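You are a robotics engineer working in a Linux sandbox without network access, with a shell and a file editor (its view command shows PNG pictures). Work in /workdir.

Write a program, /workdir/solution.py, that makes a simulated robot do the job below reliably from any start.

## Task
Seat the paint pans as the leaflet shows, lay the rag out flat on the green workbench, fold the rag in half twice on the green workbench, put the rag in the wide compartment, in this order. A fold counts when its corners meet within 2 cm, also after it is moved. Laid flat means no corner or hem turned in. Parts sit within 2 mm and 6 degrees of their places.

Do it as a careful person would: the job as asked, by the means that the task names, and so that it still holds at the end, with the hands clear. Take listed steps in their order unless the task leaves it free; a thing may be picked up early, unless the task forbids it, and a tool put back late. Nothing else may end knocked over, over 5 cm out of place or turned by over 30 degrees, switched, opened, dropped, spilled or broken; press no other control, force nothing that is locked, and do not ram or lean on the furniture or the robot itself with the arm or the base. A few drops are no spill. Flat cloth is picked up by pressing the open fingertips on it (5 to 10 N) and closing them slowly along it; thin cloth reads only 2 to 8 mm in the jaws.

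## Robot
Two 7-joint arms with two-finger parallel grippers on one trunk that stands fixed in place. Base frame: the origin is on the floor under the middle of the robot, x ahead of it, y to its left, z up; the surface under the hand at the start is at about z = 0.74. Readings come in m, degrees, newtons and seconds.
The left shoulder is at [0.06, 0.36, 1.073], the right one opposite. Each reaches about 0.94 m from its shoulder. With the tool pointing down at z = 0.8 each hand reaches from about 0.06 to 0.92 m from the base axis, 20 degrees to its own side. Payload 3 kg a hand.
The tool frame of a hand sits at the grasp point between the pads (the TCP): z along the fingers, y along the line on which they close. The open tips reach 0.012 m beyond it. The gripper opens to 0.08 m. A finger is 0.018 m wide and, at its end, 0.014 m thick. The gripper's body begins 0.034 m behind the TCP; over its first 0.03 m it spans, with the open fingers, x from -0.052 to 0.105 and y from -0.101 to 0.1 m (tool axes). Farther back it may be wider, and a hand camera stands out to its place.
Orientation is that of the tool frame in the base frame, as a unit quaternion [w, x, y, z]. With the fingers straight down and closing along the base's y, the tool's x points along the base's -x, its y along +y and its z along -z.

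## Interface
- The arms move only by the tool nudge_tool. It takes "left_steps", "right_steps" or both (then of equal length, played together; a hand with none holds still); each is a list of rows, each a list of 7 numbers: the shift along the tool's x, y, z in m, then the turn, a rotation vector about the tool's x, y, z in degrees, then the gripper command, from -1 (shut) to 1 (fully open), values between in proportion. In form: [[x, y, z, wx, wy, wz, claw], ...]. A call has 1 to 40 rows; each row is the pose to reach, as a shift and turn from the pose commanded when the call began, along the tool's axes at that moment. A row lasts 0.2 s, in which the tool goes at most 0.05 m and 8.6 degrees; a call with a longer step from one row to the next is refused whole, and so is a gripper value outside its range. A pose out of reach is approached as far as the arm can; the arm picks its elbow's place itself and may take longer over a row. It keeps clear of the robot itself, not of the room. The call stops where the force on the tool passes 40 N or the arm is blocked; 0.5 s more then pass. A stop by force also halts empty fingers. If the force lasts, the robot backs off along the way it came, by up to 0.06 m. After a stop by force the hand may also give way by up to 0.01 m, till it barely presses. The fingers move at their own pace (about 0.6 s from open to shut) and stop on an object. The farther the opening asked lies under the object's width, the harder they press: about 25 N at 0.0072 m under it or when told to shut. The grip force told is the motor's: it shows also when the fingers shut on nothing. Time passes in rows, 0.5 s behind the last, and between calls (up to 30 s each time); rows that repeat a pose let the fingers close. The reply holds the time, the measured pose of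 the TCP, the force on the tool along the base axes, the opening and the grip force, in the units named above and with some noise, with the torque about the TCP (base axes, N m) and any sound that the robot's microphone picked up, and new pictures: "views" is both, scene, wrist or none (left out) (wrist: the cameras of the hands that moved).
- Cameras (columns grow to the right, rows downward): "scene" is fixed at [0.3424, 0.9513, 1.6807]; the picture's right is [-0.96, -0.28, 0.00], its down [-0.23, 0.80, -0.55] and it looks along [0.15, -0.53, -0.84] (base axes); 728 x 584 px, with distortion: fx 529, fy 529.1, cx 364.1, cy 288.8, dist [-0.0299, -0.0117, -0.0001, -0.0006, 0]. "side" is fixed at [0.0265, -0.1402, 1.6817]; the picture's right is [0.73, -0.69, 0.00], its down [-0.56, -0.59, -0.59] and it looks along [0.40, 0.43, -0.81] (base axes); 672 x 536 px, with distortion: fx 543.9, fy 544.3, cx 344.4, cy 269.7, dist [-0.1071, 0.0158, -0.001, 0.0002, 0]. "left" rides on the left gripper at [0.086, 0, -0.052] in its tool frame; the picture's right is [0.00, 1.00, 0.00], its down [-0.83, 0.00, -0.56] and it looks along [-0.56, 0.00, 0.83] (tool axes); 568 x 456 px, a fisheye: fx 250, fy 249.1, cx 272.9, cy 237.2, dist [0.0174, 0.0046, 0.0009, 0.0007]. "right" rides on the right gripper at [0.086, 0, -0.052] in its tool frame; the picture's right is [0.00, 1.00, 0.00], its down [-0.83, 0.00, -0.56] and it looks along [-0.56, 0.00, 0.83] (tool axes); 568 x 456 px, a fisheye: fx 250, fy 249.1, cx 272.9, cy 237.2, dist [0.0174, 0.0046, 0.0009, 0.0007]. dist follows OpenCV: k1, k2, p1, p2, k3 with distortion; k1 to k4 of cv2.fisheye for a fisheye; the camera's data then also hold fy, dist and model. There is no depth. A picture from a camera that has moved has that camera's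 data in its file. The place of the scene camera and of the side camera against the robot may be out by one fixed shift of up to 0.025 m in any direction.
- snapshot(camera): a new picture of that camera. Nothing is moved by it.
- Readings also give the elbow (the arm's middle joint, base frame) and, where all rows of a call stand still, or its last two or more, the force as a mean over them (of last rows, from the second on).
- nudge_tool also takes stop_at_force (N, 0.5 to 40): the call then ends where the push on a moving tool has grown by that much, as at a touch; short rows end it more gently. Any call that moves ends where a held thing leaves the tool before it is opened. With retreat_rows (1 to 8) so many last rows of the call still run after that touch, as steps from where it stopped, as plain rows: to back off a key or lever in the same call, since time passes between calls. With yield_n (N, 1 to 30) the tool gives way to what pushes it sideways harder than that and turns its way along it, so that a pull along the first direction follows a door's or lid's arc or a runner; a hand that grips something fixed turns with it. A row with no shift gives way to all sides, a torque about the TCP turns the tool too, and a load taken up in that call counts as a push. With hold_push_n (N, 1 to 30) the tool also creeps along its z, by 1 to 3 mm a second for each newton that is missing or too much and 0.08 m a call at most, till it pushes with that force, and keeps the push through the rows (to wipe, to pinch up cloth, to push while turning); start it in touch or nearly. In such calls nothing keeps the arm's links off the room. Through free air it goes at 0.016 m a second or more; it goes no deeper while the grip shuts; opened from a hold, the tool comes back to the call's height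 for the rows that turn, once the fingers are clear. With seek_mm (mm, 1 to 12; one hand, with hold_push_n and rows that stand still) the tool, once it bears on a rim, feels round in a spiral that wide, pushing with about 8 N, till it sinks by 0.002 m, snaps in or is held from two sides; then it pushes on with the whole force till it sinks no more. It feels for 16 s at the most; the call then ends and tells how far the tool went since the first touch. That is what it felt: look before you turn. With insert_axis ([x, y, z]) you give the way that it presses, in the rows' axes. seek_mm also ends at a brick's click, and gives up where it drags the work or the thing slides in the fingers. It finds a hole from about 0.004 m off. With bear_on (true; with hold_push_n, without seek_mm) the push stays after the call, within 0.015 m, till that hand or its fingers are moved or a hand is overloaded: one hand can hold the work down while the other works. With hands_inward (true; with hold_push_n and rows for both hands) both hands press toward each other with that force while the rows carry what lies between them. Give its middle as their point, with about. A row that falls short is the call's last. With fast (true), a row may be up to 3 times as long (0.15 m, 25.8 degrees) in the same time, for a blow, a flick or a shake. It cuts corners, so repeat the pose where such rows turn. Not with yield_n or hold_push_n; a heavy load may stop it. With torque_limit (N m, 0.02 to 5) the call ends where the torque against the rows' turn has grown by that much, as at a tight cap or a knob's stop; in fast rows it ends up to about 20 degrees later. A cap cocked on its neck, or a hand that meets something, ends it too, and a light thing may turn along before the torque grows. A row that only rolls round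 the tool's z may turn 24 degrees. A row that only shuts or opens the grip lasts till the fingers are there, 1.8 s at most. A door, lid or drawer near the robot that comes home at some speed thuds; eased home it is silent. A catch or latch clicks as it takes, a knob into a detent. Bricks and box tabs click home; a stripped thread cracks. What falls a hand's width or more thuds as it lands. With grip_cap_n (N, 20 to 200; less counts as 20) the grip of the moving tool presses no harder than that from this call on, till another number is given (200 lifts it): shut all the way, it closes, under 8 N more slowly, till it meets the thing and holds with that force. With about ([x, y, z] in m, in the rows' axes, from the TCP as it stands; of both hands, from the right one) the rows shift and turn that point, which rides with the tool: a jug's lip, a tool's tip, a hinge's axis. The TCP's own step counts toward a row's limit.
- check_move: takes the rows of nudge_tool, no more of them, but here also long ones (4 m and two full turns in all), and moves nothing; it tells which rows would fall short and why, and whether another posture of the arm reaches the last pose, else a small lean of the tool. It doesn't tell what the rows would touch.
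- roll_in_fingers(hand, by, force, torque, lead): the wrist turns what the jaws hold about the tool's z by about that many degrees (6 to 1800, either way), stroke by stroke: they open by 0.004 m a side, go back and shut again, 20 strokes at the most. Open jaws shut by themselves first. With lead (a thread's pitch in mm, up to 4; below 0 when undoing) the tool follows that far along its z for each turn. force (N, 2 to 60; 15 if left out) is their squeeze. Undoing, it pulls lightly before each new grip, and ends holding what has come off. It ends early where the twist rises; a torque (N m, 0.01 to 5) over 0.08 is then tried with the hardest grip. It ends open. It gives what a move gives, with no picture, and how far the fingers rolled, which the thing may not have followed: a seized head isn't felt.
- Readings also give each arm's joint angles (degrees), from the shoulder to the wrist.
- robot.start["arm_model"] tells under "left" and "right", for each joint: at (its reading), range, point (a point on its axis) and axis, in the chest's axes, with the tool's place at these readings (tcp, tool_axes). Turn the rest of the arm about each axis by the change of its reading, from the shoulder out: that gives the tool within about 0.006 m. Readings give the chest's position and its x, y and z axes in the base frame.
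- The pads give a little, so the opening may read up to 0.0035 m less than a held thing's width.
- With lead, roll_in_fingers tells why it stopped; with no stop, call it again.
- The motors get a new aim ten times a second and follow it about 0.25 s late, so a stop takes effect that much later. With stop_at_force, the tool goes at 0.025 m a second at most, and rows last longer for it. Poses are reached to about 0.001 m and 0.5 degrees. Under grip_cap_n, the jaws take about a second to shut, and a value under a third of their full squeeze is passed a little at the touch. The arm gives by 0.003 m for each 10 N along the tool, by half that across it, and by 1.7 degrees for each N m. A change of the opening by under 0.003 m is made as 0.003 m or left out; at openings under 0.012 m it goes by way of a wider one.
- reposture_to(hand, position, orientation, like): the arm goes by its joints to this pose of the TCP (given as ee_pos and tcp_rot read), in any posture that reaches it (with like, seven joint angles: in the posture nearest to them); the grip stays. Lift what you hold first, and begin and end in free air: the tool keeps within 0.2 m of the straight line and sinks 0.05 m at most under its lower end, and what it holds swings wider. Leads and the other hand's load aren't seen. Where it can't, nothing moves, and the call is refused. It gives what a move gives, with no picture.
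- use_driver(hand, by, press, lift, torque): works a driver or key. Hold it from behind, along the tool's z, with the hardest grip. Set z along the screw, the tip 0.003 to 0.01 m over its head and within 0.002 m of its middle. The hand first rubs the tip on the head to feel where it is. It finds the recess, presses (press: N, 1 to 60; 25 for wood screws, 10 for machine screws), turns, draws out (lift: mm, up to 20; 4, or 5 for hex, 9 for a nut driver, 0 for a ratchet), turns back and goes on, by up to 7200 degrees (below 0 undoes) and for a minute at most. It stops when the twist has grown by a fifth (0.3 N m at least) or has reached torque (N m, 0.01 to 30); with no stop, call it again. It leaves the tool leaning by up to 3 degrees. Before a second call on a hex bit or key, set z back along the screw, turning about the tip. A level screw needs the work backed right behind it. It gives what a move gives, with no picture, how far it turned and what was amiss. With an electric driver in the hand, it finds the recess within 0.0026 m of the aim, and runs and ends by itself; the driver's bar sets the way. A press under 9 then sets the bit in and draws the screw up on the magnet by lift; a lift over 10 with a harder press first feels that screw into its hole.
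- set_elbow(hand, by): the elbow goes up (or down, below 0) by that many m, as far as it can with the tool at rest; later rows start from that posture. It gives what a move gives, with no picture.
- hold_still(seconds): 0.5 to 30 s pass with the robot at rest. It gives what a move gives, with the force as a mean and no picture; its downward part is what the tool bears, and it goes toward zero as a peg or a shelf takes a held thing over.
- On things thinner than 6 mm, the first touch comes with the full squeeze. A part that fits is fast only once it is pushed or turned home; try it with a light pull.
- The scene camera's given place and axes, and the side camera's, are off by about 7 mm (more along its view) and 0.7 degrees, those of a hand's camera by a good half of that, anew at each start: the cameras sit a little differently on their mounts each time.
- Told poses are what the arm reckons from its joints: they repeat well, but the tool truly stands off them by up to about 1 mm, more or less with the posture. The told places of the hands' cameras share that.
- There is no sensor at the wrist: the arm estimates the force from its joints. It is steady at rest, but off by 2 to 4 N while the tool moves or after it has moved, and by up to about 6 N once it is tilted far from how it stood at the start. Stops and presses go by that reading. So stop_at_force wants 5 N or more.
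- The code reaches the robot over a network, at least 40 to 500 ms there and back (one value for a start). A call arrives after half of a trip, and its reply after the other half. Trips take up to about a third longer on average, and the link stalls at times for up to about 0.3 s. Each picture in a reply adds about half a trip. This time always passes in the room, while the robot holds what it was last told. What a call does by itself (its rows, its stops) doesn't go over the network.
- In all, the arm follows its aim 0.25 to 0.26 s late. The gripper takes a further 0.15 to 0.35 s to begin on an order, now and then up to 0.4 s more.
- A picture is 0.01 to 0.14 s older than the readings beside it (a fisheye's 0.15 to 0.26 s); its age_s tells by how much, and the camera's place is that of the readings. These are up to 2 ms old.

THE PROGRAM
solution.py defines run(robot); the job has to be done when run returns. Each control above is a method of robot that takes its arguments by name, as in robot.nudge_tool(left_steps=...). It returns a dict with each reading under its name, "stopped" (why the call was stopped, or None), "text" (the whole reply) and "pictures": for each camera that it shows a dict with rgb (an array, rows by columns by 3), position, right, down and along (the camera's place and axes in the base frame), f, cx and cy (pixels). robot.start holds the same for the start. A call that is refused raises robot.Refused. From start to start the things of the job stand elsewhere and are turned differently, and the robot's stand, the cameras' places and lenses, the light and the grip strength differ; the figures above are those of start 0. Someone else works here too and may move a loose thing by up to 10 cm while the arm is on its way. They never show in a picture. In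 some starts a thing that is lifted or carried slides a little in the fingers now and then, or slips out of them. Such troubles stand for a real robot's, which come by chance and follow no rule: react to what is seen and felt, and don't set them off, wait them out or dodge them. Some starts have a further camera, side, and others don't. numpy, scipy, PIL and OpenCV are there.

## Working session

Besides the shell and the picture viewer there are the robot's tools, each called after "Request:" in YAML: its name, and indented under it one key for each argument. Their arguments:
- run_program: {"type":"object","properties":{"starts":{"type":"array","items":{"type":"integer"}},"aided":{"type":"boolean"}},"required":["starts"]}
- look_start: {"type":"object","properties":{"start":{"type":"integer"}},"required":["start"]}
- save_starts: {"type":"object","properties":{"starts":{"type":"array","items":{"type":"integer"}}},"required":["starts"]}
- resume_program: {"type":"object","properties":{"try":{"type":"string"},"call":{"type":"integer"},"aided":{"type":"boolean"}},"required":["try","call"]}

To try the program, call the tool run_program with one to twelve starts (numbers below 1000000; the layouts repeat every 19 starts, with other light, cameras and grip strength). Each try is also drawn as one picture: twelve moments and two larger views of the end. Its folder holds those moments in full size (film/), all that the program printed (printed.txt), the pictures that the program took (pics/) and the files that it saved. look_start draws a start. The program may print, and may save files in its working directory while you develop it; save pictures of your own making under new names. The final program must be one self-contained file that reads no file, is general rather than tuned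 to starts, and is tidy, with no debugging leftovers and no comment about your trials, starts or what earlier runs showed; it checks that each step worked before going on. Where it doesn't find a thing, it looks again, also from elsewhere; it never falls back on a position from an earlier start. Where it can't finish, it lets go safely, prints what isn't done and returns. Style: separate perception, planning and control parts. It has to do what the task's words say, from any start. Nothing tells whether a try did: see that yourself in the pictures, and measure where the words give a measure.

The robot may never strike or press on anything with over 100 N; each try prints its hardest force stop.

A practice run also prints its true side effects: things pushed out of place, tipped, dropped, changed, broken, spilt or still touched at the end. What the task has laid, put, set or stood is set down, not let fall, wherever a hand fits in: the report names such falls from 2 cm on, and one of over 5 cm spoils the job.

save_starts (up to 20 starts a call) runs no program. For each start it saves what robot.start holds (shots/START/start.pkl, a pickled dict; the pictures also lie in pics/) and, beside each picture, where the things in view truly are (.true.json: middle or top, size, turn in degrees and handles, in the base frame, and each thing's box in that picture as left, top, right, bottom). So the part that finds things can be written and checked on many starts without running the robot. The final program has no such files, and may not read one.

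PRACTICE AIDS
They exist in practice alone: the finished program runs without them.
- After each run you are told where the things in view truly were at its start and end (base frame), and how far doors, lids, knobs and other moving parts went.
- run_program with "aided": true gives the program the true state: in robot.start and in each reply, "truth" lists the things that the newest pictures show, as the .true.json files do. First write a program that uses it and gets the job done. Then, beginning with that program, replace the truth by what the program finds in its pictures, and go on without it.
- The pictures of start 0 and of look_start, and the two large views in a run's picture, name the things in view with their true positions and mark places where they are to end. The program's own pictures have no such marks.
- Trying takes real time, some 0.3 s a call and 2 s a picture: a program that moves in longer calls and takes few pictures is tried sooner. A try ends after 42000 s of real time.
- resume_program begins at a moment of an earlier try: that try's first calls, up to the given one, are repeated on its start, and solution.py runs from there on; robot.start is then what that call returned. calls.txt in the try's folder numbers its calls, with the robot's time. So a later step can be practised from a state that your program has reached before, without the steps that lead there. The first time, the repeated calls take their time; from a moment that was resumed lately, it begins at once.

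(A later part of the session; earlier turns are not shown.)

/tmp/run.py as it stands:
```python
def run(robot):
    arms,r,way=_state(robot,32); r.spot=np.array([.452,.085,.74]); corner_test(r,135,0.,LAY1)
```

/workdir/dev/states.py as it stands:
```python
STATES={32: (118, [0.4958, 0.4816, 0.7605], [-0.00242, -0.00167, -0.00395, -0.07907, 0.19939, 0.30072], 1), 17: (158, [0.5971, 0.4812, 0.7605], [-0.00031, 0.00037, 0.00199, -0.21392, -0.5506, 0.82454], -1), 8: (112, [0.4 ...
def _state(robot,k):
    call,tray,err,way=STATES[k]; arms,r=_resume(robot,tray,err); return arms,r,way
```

View /workdir/v/a.png

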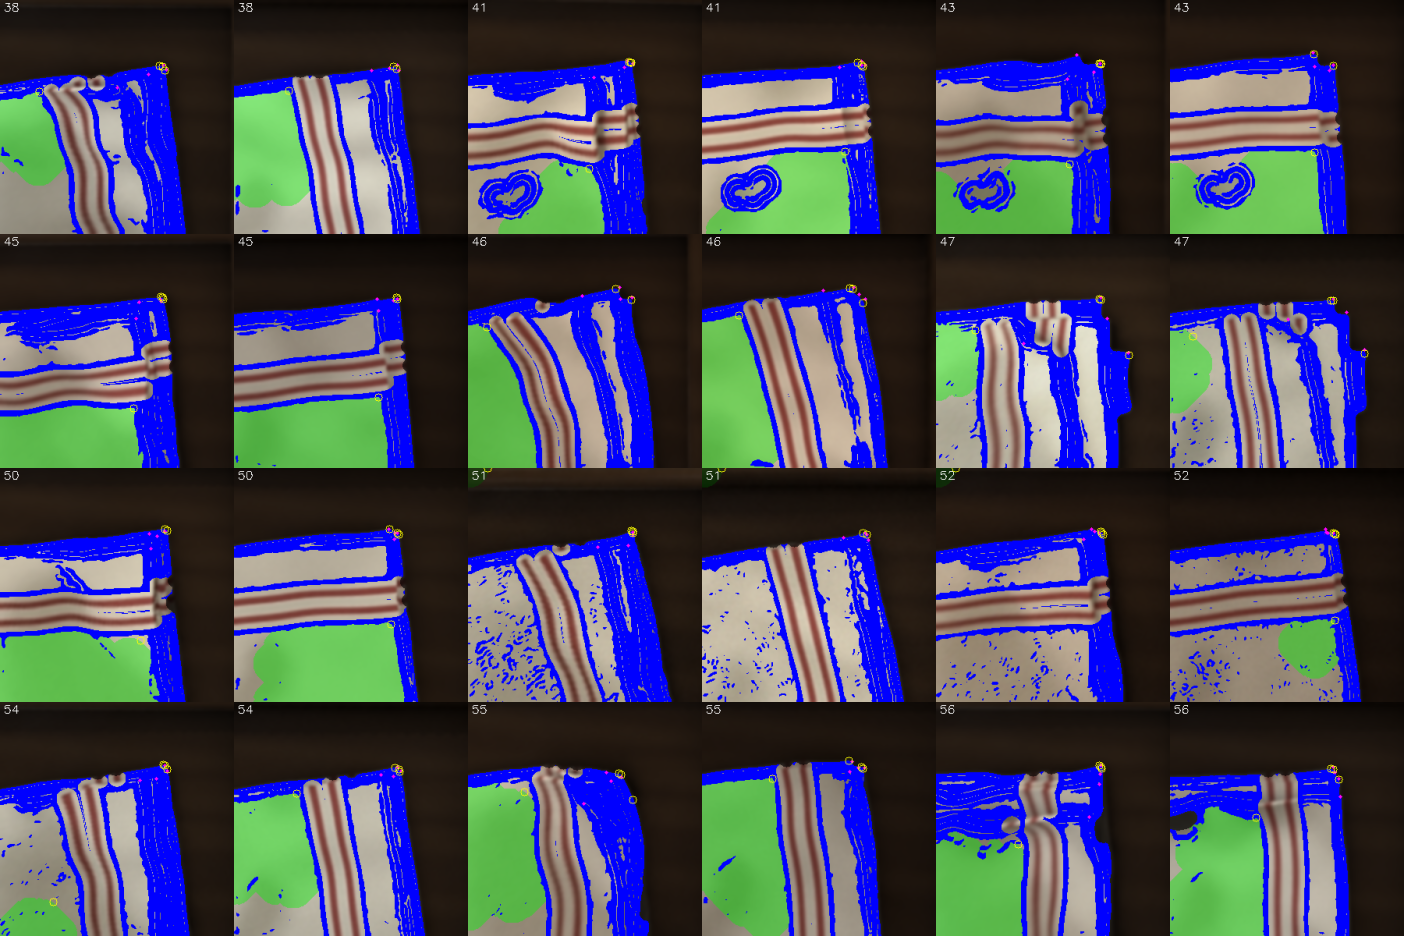

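```bash
cd /workdir && ls && wc -l src/* && cat build.sh && cat go.sh
```

```text
build.sh
closeups.py
corners.py
crop.py
dev
go.sh
last.py
lefts.py
looks.py
montage.py
pics
rawlooks.py
res.sh
runs
shots
show.py
solution.py
src
start0
v
    56 src/a_head.py
   125 src/b_geometry.py
    86 src/c_view.py
   231 src/d_paint.py
   216 src/e_rag.py
    48 src/f_tips.py
   166 src/g_plan_paint.py
   278 src/h_plan_rag.py
   171 src/i_plan_fold.py
   118 src/k_arms.py
   293 src/m_pans.py
   193 src/n_rag.py
   197 src/o_rag_work.py
    40 src/z_job.py
  2218 total
#!/bin/bash
# ./build.sh            -> final solution.py ;  ./build.sh dev/x.py -> with dev hooks
cd /workdir; if [ -z "$1" ]; then cat src/*.py > solution.py; else cat src/*.py dev/dbg.py "$@" > solution.py; fi; python -c "import ast;ast.parse(open('solution.py').read())"
#!/bin/bash
# go.sh "files" 'body of run'
cd /workdir; printf 'def run(robot):\n    %s\n' "$2" > /tmp/run.py; ./build.sh dev/hooks_rag.py dev/states.py $1 /tmp/run.py
```

```bash
cd /workdir && cat src/a_head.py src/b_geometry.py src/c_view.py src/e_rag.py src/f_tips.py
```

```text
"""Seats the paint pans, then lays out, folds and stows the rag.

Parts: geometry, perception, planning, control, and the job that ties them together.
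Lengths are in metres, angles in degrees, and places in the base frame unless said otherwise.
"""
from dataclasses import dataclass, replace
from itertools import permutations, product, takewhile

import cv2
import numpy as np
from scipy import ndimage
from scipy.optimize import least_squares, linear_sum_assignment
from scipy.spatial.transform import Rotation

# The robot.
SIDES = {"left": 1, "right": -1}
BENCH_GUESS = 0.74
MAX_OPENING = 0.08
TIP_REACH = 0.012
WRIST_LENGTH = 0.207
FINGER_WIDTH = 0.018
FINGER_PROFILE = ((0.0, 0.014), (0.015, 0.014), (0.031, 0.026), (0.046, 0.026))  # height, thickness
BODY_SPANS = (((-0.052, 0.035), (-0.101, 0.101)), ((0.035, 0.105), (-0.045, 0.045)))  # x, y
CAMERA_PLACE = np.array([0.086, 0.0, -0.052])
CAMERA_AXIS = np.array([-0.563, 0.0, 0.826])

# A pan, in a frame on the middle of its top face with x along its length.
PAN_SIZE = np.array([0.046, 0.028, 0.014])
PAINT_HALF = np.array([0.02125, 0.0123])

# The paint set, in the frame of the tray: on its top face, amid the swatches, x toward the leaflet.
# Each well lies behind the swatch of its colour; they are listed in the leaflet's order.
SWATCH_HALF = np.array([0.0061, 0.0128])
SWATCHES = np.array([[x, 0.034 * k, 0.0] for x in (0.051, -0.051) for k in range(-2, 3)])
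WELLS = SWATCHES + [0.0348, 0.0001, 0.0]
WELL_HALF = np.array([0.0236, 0.0146])
TRAY_LOW, TRAY_HIGH = np.array([-0.084, -0.089]), np.array([0.144, 0.089])
BENCH_LEVEL, BOARD_LEVEL, FLOOR_LEVEL, RIM_LEVEL = -0.0205, -0.0115, -0.0055, 0.0125
COMPARTMENT_MIDDLE = np.array([0.030, 0.2105, FLOOR_LEVEL])
COMPARTMENT_HALF = np.array([0.113, 0.112])
BOARD = (np.array([-0.227, -0.1325, BENCH_LEVEL]), np.array([0.163, 0.3675, BOARD_LEVEL]))
BOX = (np.array([-0.0925, -0.0975, BOARD_LEVEL]), np.array([0.1525, 0.3325, RIM_LEVEL]))
LEAFLET = (np.array([0.205, -0.128, BENCH_LEVEL]), np.array([0.45, 0.36, 0.2]))
RAIL_WIDTH, RAIL_LEVEL, WALL = 0.012, 0.0005, 0.009

# The rag.
RAG_SIDE = 0.315
SQUEEZED_LAYER, PRESSED_LAYER, LOOSE_LAYER = 0.0011, 0.00125, 0.002


class Unfinished(Exception):
    """A step could not be done."""


class Setback(Exception):
    """The rag has come out of shape or out of the fingers, and has to be laid out anew."""


# ======================================================================================
# Geometry
# ======================================================================================

UP = np.array([0.0, 0.0, 1.0])


def length(vector):
    return float(np.linalg.norm(vector))


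def unit(vector):
    return np.asarray(vector, float) / (length(vector) + 1e-12)


def heading(vector):
    return float(np.degrees(np.arctan2(vector[1], vector[0])))


def toward(angle):
    return np.array([np.cos(np.radians(angle)), np.sin(np.radians(angle))])


def square_to(vector):
    return np.array([-vector[1], vector[0]])


def crossing(first, second):
    """Where two lines meet, each given by a point and a direction."""
    steps = np.linalg.lstsq(np.transpose([first[1], -second[1]]), second[0] - first[0], rcond=None)[0]
    return first[0] + steps[0] * first[1]


def at_height(point, z):
    return np.array([point[0], point[1], z])


def wrapped(angle, middle=0.0, period=360.0):
    """The angle, changed by whole periods, that lies nearest to middle."""
    return (angle - middle + period / 2) % period - period / 2 + middle


def turned(rotation_vector):
    return Rotation.from_rotvec(rotation_vector, degrees=True).as_matrix()


@dataclass(frozen=True)
class Frame:
    """A place and three axes, which are the columns of a matrix."""
    origin: np.ndarray
    axes: np.ndarray

    @staticmethod
    def level(origin, yaw):
        return Frame(np.asarray(origin, float), turned(UP * yaw))

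    @property
    def yaw(self):
        return heading(self.axes[:, 0])

    @property
    def tilt(self):
        return float(np.degrees(np.arccos(min(1.0, abs(self.axes[2, 2])))))

    def to_base(self, points):
        return self.origin + np.asarray(points) @ self.axes.T

    def to_local(self, points):
        return (np.asarray(points) - self.origin) @ self.axes

    def moved(self, shift, turn=(0.0, 0.0, 0.0)):
        """This frame shifted and turned along its own axes."""
        return Frame(self.to_base(shift), self.axes @ turned(turn))

    def carrying(self, other):
        return Frame(self.to_base(other.origin), self.axes @ other.axes)

    def inverse(self):
        return Frame(-self.origin @ self.axes, self.axes.T)


@dataclass(frozen=True)
class Pose:
    """A pose of a hand. At yaw 0 it closes along y and its camera looks along x.

    The yaw is not wrapped, so it also tells which way round the wrist has turned. The lean is
    a level vector: the direction in which the top of the hand leans, and by how many degrees.
    An opening of None leaves the fingers as they are.
    """
    position: np.ndarray
    yaw: float
    lean: tuple = (0.0, 0.0)
    opening: float = None

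    @staticmethod
    def of(frame, near_yaw, opening=None):
        back = -frame.axes[:, 2]
        lean = unit(back[:2]) * frame.tilt
        upright = turned([lean[1], -lean[0], 0.0]) @ frame.axes
        return Pose(frame.origin, wrapped(heading(-upright[:, 0]), near_yaw), lean, opening)

    @property
    def frame(self):
        upright = turned(UP * self.yaw) @ np.diag([-1.0, 1.0, -1.0])
        return Frame(np.asarray(self.position, float), turned([-self.lean[1], self.lean[0], 0.0]) @ upright)

    def shifted(self, shift):
        return replace(self, position=self.position + np.asarray(shift))

    def backed(self, distance):
        return self.shifted(-distance * self.frame.axes[:, 2])

    def at(self, z):
        return replace(self, position=at_height(self.position, z))

    def opened(self, opening):
        return replace(self, opening=opening)

    def blend(self, other, share):
        def mix(a, b):
            return np.asarray(a) + (np.asarray(b) - np.asarray(a)) * share
        return Pose(mix(self.position, other.position), float(mix(self.yaw, other.yaw)),
                    mix(self.lean, other.lean), other.opening)


# ======================================================================================
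# Perception: pictures
# ======================================================================================

class Mount:
    """How far a camera sits off its told pose: a shift and a turn along its own axes."""

    def __init__(self):
        self.error = np.zeros(6)


class View:
    """A picture from a hand's fisheye camera, with the means to relate it to places."""

    def __init__(self, picture, mount):
        self.rgb = np.asarray(picture["rgb"], np.float32)
        left, _, right = np.linalg.svd(np.array([picture[key] for key in ("right", "down", "along")], float).T)
        self.told = Frame(np.array(picture["position"], float), left @ right)
        self.focal = np.array([picture["f"], picture.get("fy", picture["f"])])
        self.middle = np.array([picture["cx"], picture["cy"]])
        self.lens = np.array([*picture.get("dist", [0.0] * 4)[3::-1], 1.0])
        self.mount = mount

    @property
    def camera(self):
        return self.told.moved(self.mount.error[:3], self.mount.error[3:])

    def project(self, points):
        local = self.camera.to_local(points)
        radius = np.hypot(local[..., 0], local[..., 1]) + 1e-12
        angle = np.arctan2(radius, local[..., 2])
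        spread = angle * np.polyval(self.lens, angle ** 2) / radius
        return local[..., :2] * spread[..., None] * self.focal + self.middle

    def rays(self, pixels):
        flat = (np.asarray(pixels, float) - self.middle) / self.focal
        radius = np.linalg.norm(flat, axis=-1, keepdims=True) + 1e-12
        angle = radius
        for _ in range(5):
            angle = radius / np.polyval(self.lens, angle ** 2)
        return np.concatenate([flat * np.sin(angle) / radius, np.cos(angle)], -1) @ self.camera.axes.T

    def on_plane(self, pixels, frame):
        """Where the rays of these pixels meet the frame's xy plane, in that frame."""
        eye, rays = frame.to_local(self.camera.origin), self.rays(pixels) @ frame.axes
        return eye - rays * (eye[2] / rays[..., 2:])

    def colours(self, points):
        pixels = self.project(points).astype(np.float32)
        rows = pixels.reshape(-1, pixels.shape[-2], 2)
        colours = cv2.remap(self.rgb, rows[..., 0], rows[..., 1], cv2.INTER_CUBIC)
        return np.maximum(colours, 0.0).reshape(*pixels.shape[:-1], 3)

    def shows(self, points):
        """Whether the points lie within the picture and above the gripper's body in it."""
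        pixels = self.project(points)
        local = self.camera.to_local(points)
        height, width = self.rgb.shape[:2]
        return ((pixels > 2).all(-1) & (pixels < [width - 3, height - 3]).all(-1)
                & (np.linalg.norm((pixels - self.middle) / self.focal, axis=-1) < 1.1)
                & (local[..., 1] < 0.85 * local[..., 2]))


class Grid:
    """A level raster: its rows run along x and its columns along y."""

    def __init__(self, middle, half, z, step):
        self.step, self.z = step, z
        self.corner = np.asarray(middle[:2], float) - half
        self.shape = tuple(np.round(2 * np.broadcast_to(half, 2) / step).astype(int))

    def points(self):
        return self.place(np.moveaxis(np.indices(self.shape), 0, -1))

    def place(self, cells):
        flat = self.corner + np.asarray(cells, float) * self.step
        return np.concatenate([flat, np.full(flat.shape[:-1] + (1,), self.z)], -1)

    def cell(self, points):
        return (np.asarray(points)[..., :2] - self.corner) / self.step

    def read(self, image, points):
        cells = np.moveaxis(self.cell(points), -1, 0)
        return ndimage.map_coordinates(image.astype(np.float32), cells.reshape(2, -1), order=1).reshape(cells.shape[1:])


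# ======================================================================================
# Perception: the bench and the rag
# ======================================================================================

@dataclass(frozen=True)
class Area:
    """A level rectangle, between two corners in a frame."""
    frame: Frame
    low: np.ndarray
    high: np.ndarray

    @property
    def z(self):
        return float(self.frame.origin[2])

    def place(self, x, y):
        return self.frame.to_base([x, y, 0.0])

    def edge(self, from_front):
        """A frame on the right-hand edge, with y pointing inward."""
        return self.frame.moved([self.low[0] + from_front, self.low[1], 0.0])

    def holds(self, points, margin=0.0):
        local = self.frame.to_local(points)[..., :2]
        return ((local > self.low + margin) & (local < self.high - margin)).all(-1)


def disc(radius):
    return cv2.getStructuringElement(cv2.MORPH_ELLIPSE, (2 * radius + 1,) * 2)


def hues(image):
    return image / (image.sum(-1, keepdims=True) + 10)


def warmth(image):
    """Below zero for the green bench, above zero for cream cloth and wood."""
    return hues(image) @ np.float32([2, -1, -1])


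def paleness(image):
    """Higher for cream cloth than for wood, also across its stripes."""
    return cv2.morphologyEx(cv2.GaussianBlur(2.5 * hues(image)[..., 2], (0, 0), 1.0), cv2.MORPH_CLOSE, disc(8))


def largest_patch(mask):
    labels, count = ndimage.label(mask)
    return labels == 1 + np.bincount(labels.ravel(), minlength=2)[1:].argmax() if count else mask


def find_bench(view, board):
    """The free part of the bench's top beside the paint board, or None."""
    frame = board.moved([0.0, BOARD[0][1], BENCH_LEVEL])
    grid = Grid(frame.to_base([0.0, -0.3, 0.0]), 0.55, frame.origin[2], 0.003)
    points = grid.points()
    local = frame.to_local(points)
    image = view.colours(points)
    seen = view.shows(points) & (local[..., 1] < 0)
    hue = cv2.GaussianBlur(hues(image), (0, 0), 1.0)
    beside = hue[seen & (abs(local[..., :2] - [0.0, -0.2]) < 0.17).all(-1)]
    if not len(beside):
        return None
    greenness = beside[:, 1] - beside[:, 0]
    top = np.median(beside[greenness >= np.percentile(greenness, 60)], axis=0)
    green = (seen & (np.linalg.norm(hue - top, axis=-1) < 0.04)).astype(np.uint8)
    green = largest_patch(cv2.morphologyEx(green, cv2.MORPH_OPEN, disc(3)) > 0)
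    if green.sum() * grid.step ** 2 < 0.1:
        return None
    return Area(frame, np.percentile(local[green, :2], 0.3, axis=0), np.array([local[green, 0].max(), 0.0]))


def cover(view, point, hue):
    """What share of the ground round a point has this hue."""
    image = view.colours(Grid(point, 0.04, point[2], 0.002).points())
    return float((np.linalg.norm(cv2.GaussianBlur(hues(image), (0, 0), 1.0) - hue, axis=-1) < 0.02).mean())


@dataclass(frozen=True)
class Corner:
    """A point of the rag's outline, with the directions in which its two sides leave it.

    Its trust, from 0 to 1, tells how much it looks like a true corner that lies open.
    """
    point: np.ndarray
    sides: np.ndarray
    trust: float

    @property
    def inward(self):
        return unit(self.sides.sum(0))

    @property
    def angle(self):
        return float(np.degrees(np.arccos(np.clip(self.sides[0] @ self.sides[1], -1, 1))))


class Cloth:
    """The rag as one picture from above shows it, laid onto a level just over the area that it lies on."""

    STEP = 0.001

    def __init__(self, view, area, layers=1, tone=warmth):
        self.area = area
        self.grid = Grid(view.camera.origin, 0.4, area.z + layers * LOOSE_LAYER, self.STEP)
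        points = self.grid.points()
        image = view.colours(points)
        local = view.camera.to_local(points)
        seen = view.shows(points) & (local[..., 1] < 0.3 * local[..., 2]) & area.holds(points, 0.004)
        tones, shade = cv2.GaussianBlur(tone(image), (0, 0), 1.0), image[..., 0]
        ground = seen & (tones <= np.percentile(tones[seen], 35))
        lift = tones - np.median(tones[ground])
        mask = (seen & ((lift > 0.115) | (lift > 0.05) & (shade > 1.6 * np.median(shade[ground])))).astype(np.uint8)
        mask = largest_patch(cv2.morphologyEx(mask, cv2.MORPH_OPEN, disc(2)) > 0).astype(np.uint8)
        self.mask = self._sharpened(mask, shade, seen)
        self.hues = hues(image)
        self.stripes = self.mask & (self.hues[..., 0] - self.hues[..., 1] > 0.085)
        self.size = float(self.mask.sum()) * self.STEP ** 2
        self.cut_off = bool((cv2.dilate(self.mask.astype(np.uint8), disc(3)).astype(bool) & ~seen).any())
        outlines = cv2.findContours(self.mask.astype(np.uint8), cv2.RETR_EXTERNAL, cv2.CHAIN_APPROX_NONE)[0]
        self.outline = self._resampled(max(outlines, key=len)[:, 0, ::-1]) if self.size > 0.002 else None

    @property
    def middle(self):
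        return self.grid.place(ndimage.center_of_mass(self.mask))[:2]

    @property
    def hue(self):
        return np.median(self.hues[self.mask], axis=0)

    @staticmethod
    def _sharpened(mask, shade, seen):
        """Mends the notches of paint stains, and puts the edge midway between cloth and bench."""
        def local_mean(weights, spread):
            weights = weights.astype(np.float32)
            return cv2.GaussianBlur(shade * weights, (0, 0), spread) / (cv2.GaussianBlur(weights, (0, 0), spread) + 1e-6)

        hull = cv2.morphologyEx(mask, cv2.MORPH_CLOSE, disc(18))
        core, near = cv2.erode(mask, disc(3)) > 0, cv2.dilate(hull, disc(3)) > 0
        cloth, bench = local_mean(core, 12), local_mean(seen & ~near, 12)
        mask = core | (near & seen & (shade > bench + 0.42 * (cloth - bench)))
        return ndimage.binary_fill_holes(largest_patch(cv2.morphologyEx(mask.astype(np.uint8), cv2.MORPH_OPEN, disc(1)) > 0))

    def _resampled(self, cells):
        """The outline as points a step apart."""
        points = ndimage.gaussian_filter1d(self.grid.place(cells)[:, :2], 1.5, axis=0, mode="wrap")
        way = np.concatenate([[0.0], np.cumsum(np.linalg.norm(np.diff(points, axis=0), axis=1))])
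        return np.transpose([np.interp(np.arange(0, way[-1], self.STEP), way, values) for values in points.T])

    def corners(self):
        """The places where the outline juts out."""
        ahead, behind = (np.roll(self.outline, shift, axis=0) - self.outline for shift in (-28, 28))
        sharpness = (ahead * behind).sum(1) / np.linalg.norm(ahead, axis=1) / np.linalg.norm(behind, axis=1)
        juts = self.grid.read(self.mask, self.outline + (ahead + behind) / 4) > 0.5
        sharpness = np.where(juts, sharpness, -1.0)
        peaks = (sharpness == ndimage.maximum_filter1d(sharpness, 41, mode="wrap")) & (sharpness > -0.75)
        return [self._corner(index) for index in np.flatnonzero(peaks)]

    def _corner(self, index):
        middles, sides, bends = [], [], []
        for way in (1, -1):
            run = self.outline.take(index + way * np.arange(5, 46), axis=0, mode="wrap")
            _, spreads, axes = np.linalg.svd(run - run.mean(0))
            middles.append(run.mean(0))
            sides.append(axes[0] * np.sign(axes[0] @ (run[-1] - run[0])))
            bends.append(spreads[1] / np.sqrt(len(run)))
        point = self.outline[index]
        tip = crossing(*zip(middles, sides))
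        blunt = length(tip - point)
        corner = Corner(tip if blunt < 0.006 else point, np.array(sides), 0.0)
        square = np.exp(-(max(0.0, corner.angle - 92, 0.5 * (84 - corner.angle)) / 16) ** 2)
        crisp = np.exp(-(max(bends) / 0.003) ** 2 - (max(0.0, blunt - 0.003) / 0.008) ** 2)
        stripe = max(self._stripe_along(corner.point, a, b) for a, b in (sides, sides[::-1]))
        return replace(corner, trust=float(square * crisp * (0.35 + 0.65 * stripe)))

    def _stripe_along(self, point, side, other):
        """How fully a stripe runs beside this side of a corner, as it does along a hem."""
        across = unit(other - (other @ side) * side)
        spots = (point + np.linspace(0.012, 0.045, 12)[:, None, None] * side
                 + np.linspace(0.006, 0.05, 45)[:, None] * across)
        red = self.grid.read(self.stripes, spots) > 0.5
        return float((red[:, 8:32].any(1) & ~red[:, :4].any(1)).mean())

    def box(self):
        """The corners of the least rectangle round the rag."""
        return cv2.boxPoints(cv2.minAreaRect((self.outline * 1000).astype(np.float32))).astype(float) / 1000

    def quad(self):
        """Where the four sides of the outline would meet, in turn, judged by their stretches near each corner."""
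        box, points = self.box(), []
        for k, corner in enumerate(box):
            lines = []
            for neighbour in (box[k - 1], box[(k + 1) % 4]):
                along = unit(neighbour - corner)
                local = (self.outline - corner) @ np.transpose([along, square_to(along)])
                run = local[(local[:, 0] > 0.024) & (local[:, 0] < 0.075) & (abs(local[:, 1]) < 0.024)]
                slope, offset = np.polyfit(*run.T, 1) if len(run) > 20 else (0.0, 0.0)
                lines.append((corner + offset * square_to(along), along + slope * square_to(along)))
            points.append(crossing(*lines))
        return np.array(points)

    def frame(self, near_yaw):
        """A frame on the ground in the middle of the rag, along its sides."""
        box = self.box()
        return Frame.level(at_height(box.mean(0), self.area.z), wrapped(heading(box[1] - box[0]), near_yaw, 90))

    def reach(self, frame):
        """How far the cloth extends from a frame on it along its y, across a band."""
        places = np.meshgrid(np.linspace(-0.035, 0.035, 25), np.arange(0.0, RAG_SIDE, self.STEP), [0.0])
        covered = self.grid.read(self.mask, frame.to_base(np.stack(places, -1)[:, :, 0]))
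        return float(np.median(covered.sum(0)) - 0.5) * self.STEP

    def gaps(self, points):
        """How far points lie from the outline."""
        return np.linalg.norm(np.asarray(points)[:, None] - self.outline, axis=-1).min(1)


class Tips:
    """The corner of the folded rag where its four tips meet, as one close picture shows it on the ground."""

    STEP = 0.0004

    def __init__(self, view, corner, inward):
        grid = Grid(corner[:2] + 0.035 * inward, 0.06, corner[2], self.STEP)
        points = grid.points()
        image = cv2.GaussianBlur(view.colours(points), (0, 0), 1.5)
        depth = (points[..., :2] - corner[:2]) @ inward
        inner = np.linalg.norm(points[..., :2] - corner[:2] - 0.065 * inward, axis=-1) < 0.012
        plain = np.linalg.norm(hues(image) - np.median(hues(image)[inner], axis=0), axis=-1) < 0.03
        bright = image[..., 0] > 0.62 * np.median(image[inner, 0])
        cloth = cv2.morphologyEx((plain & bright).astype(np.uint8), cv2.MORPH_OPEN, disc(2))
        cloth = ndimage.binary_fill_holes(largest_patch(cv2.morphologyEx(cloth, cv2.MORPH_CLOSE, disc(8)) > 0))
        marks = cv2.dilate(cv2.morphologyEx((cloth & ~plain).astype(np.uint8), cv2.MORPH_OPEN, disc(2)), disc(6)) > 0
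        top = self._top_layer(cloth & (marks | ~self._edges(image)), inner)
        self.slant = (corner - view.camera.origin)[:2] @ inward / (view.camera.origin - corner)[2]
        self.top = points[top][depth[top].argmin(), :2] if top.any() else corner[:2] + 0.05 * inward
        outline = points[cloth][:, :2]
        self.lower = np.array([outline[(outline @ toward(heading(inward) + turn)).argmin()] for turn in (0, -22, 22)])
        self.dbg = (grid, image, cloth, marks, self._edges(image), top)

    @staticmethod
    def _edges(image):
        """The thin lines along which the brightness steps."""
        level = np.log(image.sum(-1) + 20)
        fine, coarse = (np.array([ndimage.gaussian_filter(level, spread, order=order) for order in ((1, 0), (0, 1))]) for spread in (1.7, 6.0))
        return np.linalg.norm(fine - coarse, axis=0) > EDGE_T

    @staticmethod
    def _top_layer(free, inner):
        """The stretch of cloth about the inner part that no edge crosses."""
        labels = ndimage.label(ndimage.distance_transform_edt(np.pad(free, 1, "edge"))[1:-1, 1:-1] > 26)[0]
        core = labels == 1 + np.bincount(labels[inner], minlength=2)[1:].argmax()
        return ndimage.binary_dilation(ndimage.distance_transform_edt(~core) < 26, iterations=20, mask=free)


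EDGE_T = 0.003


def tip_gap(steep, slanted, inward):
    """How far the tips lie apart, from a steep and a slanted look at them."""
    rise = ((slanted.top - slanted.lower[0]) - (steep.top - steep.lower[0])) @ inward / (slanted.slant - steep.slant)
    tips = np.array([at_height(steep.top, max(rise, 0.0)), *(at_height(tip, 0.0) for tip in steep.lower)])
    return float(np.linalg.norm(tips[:, None] - tips, axis=-1).max())
```

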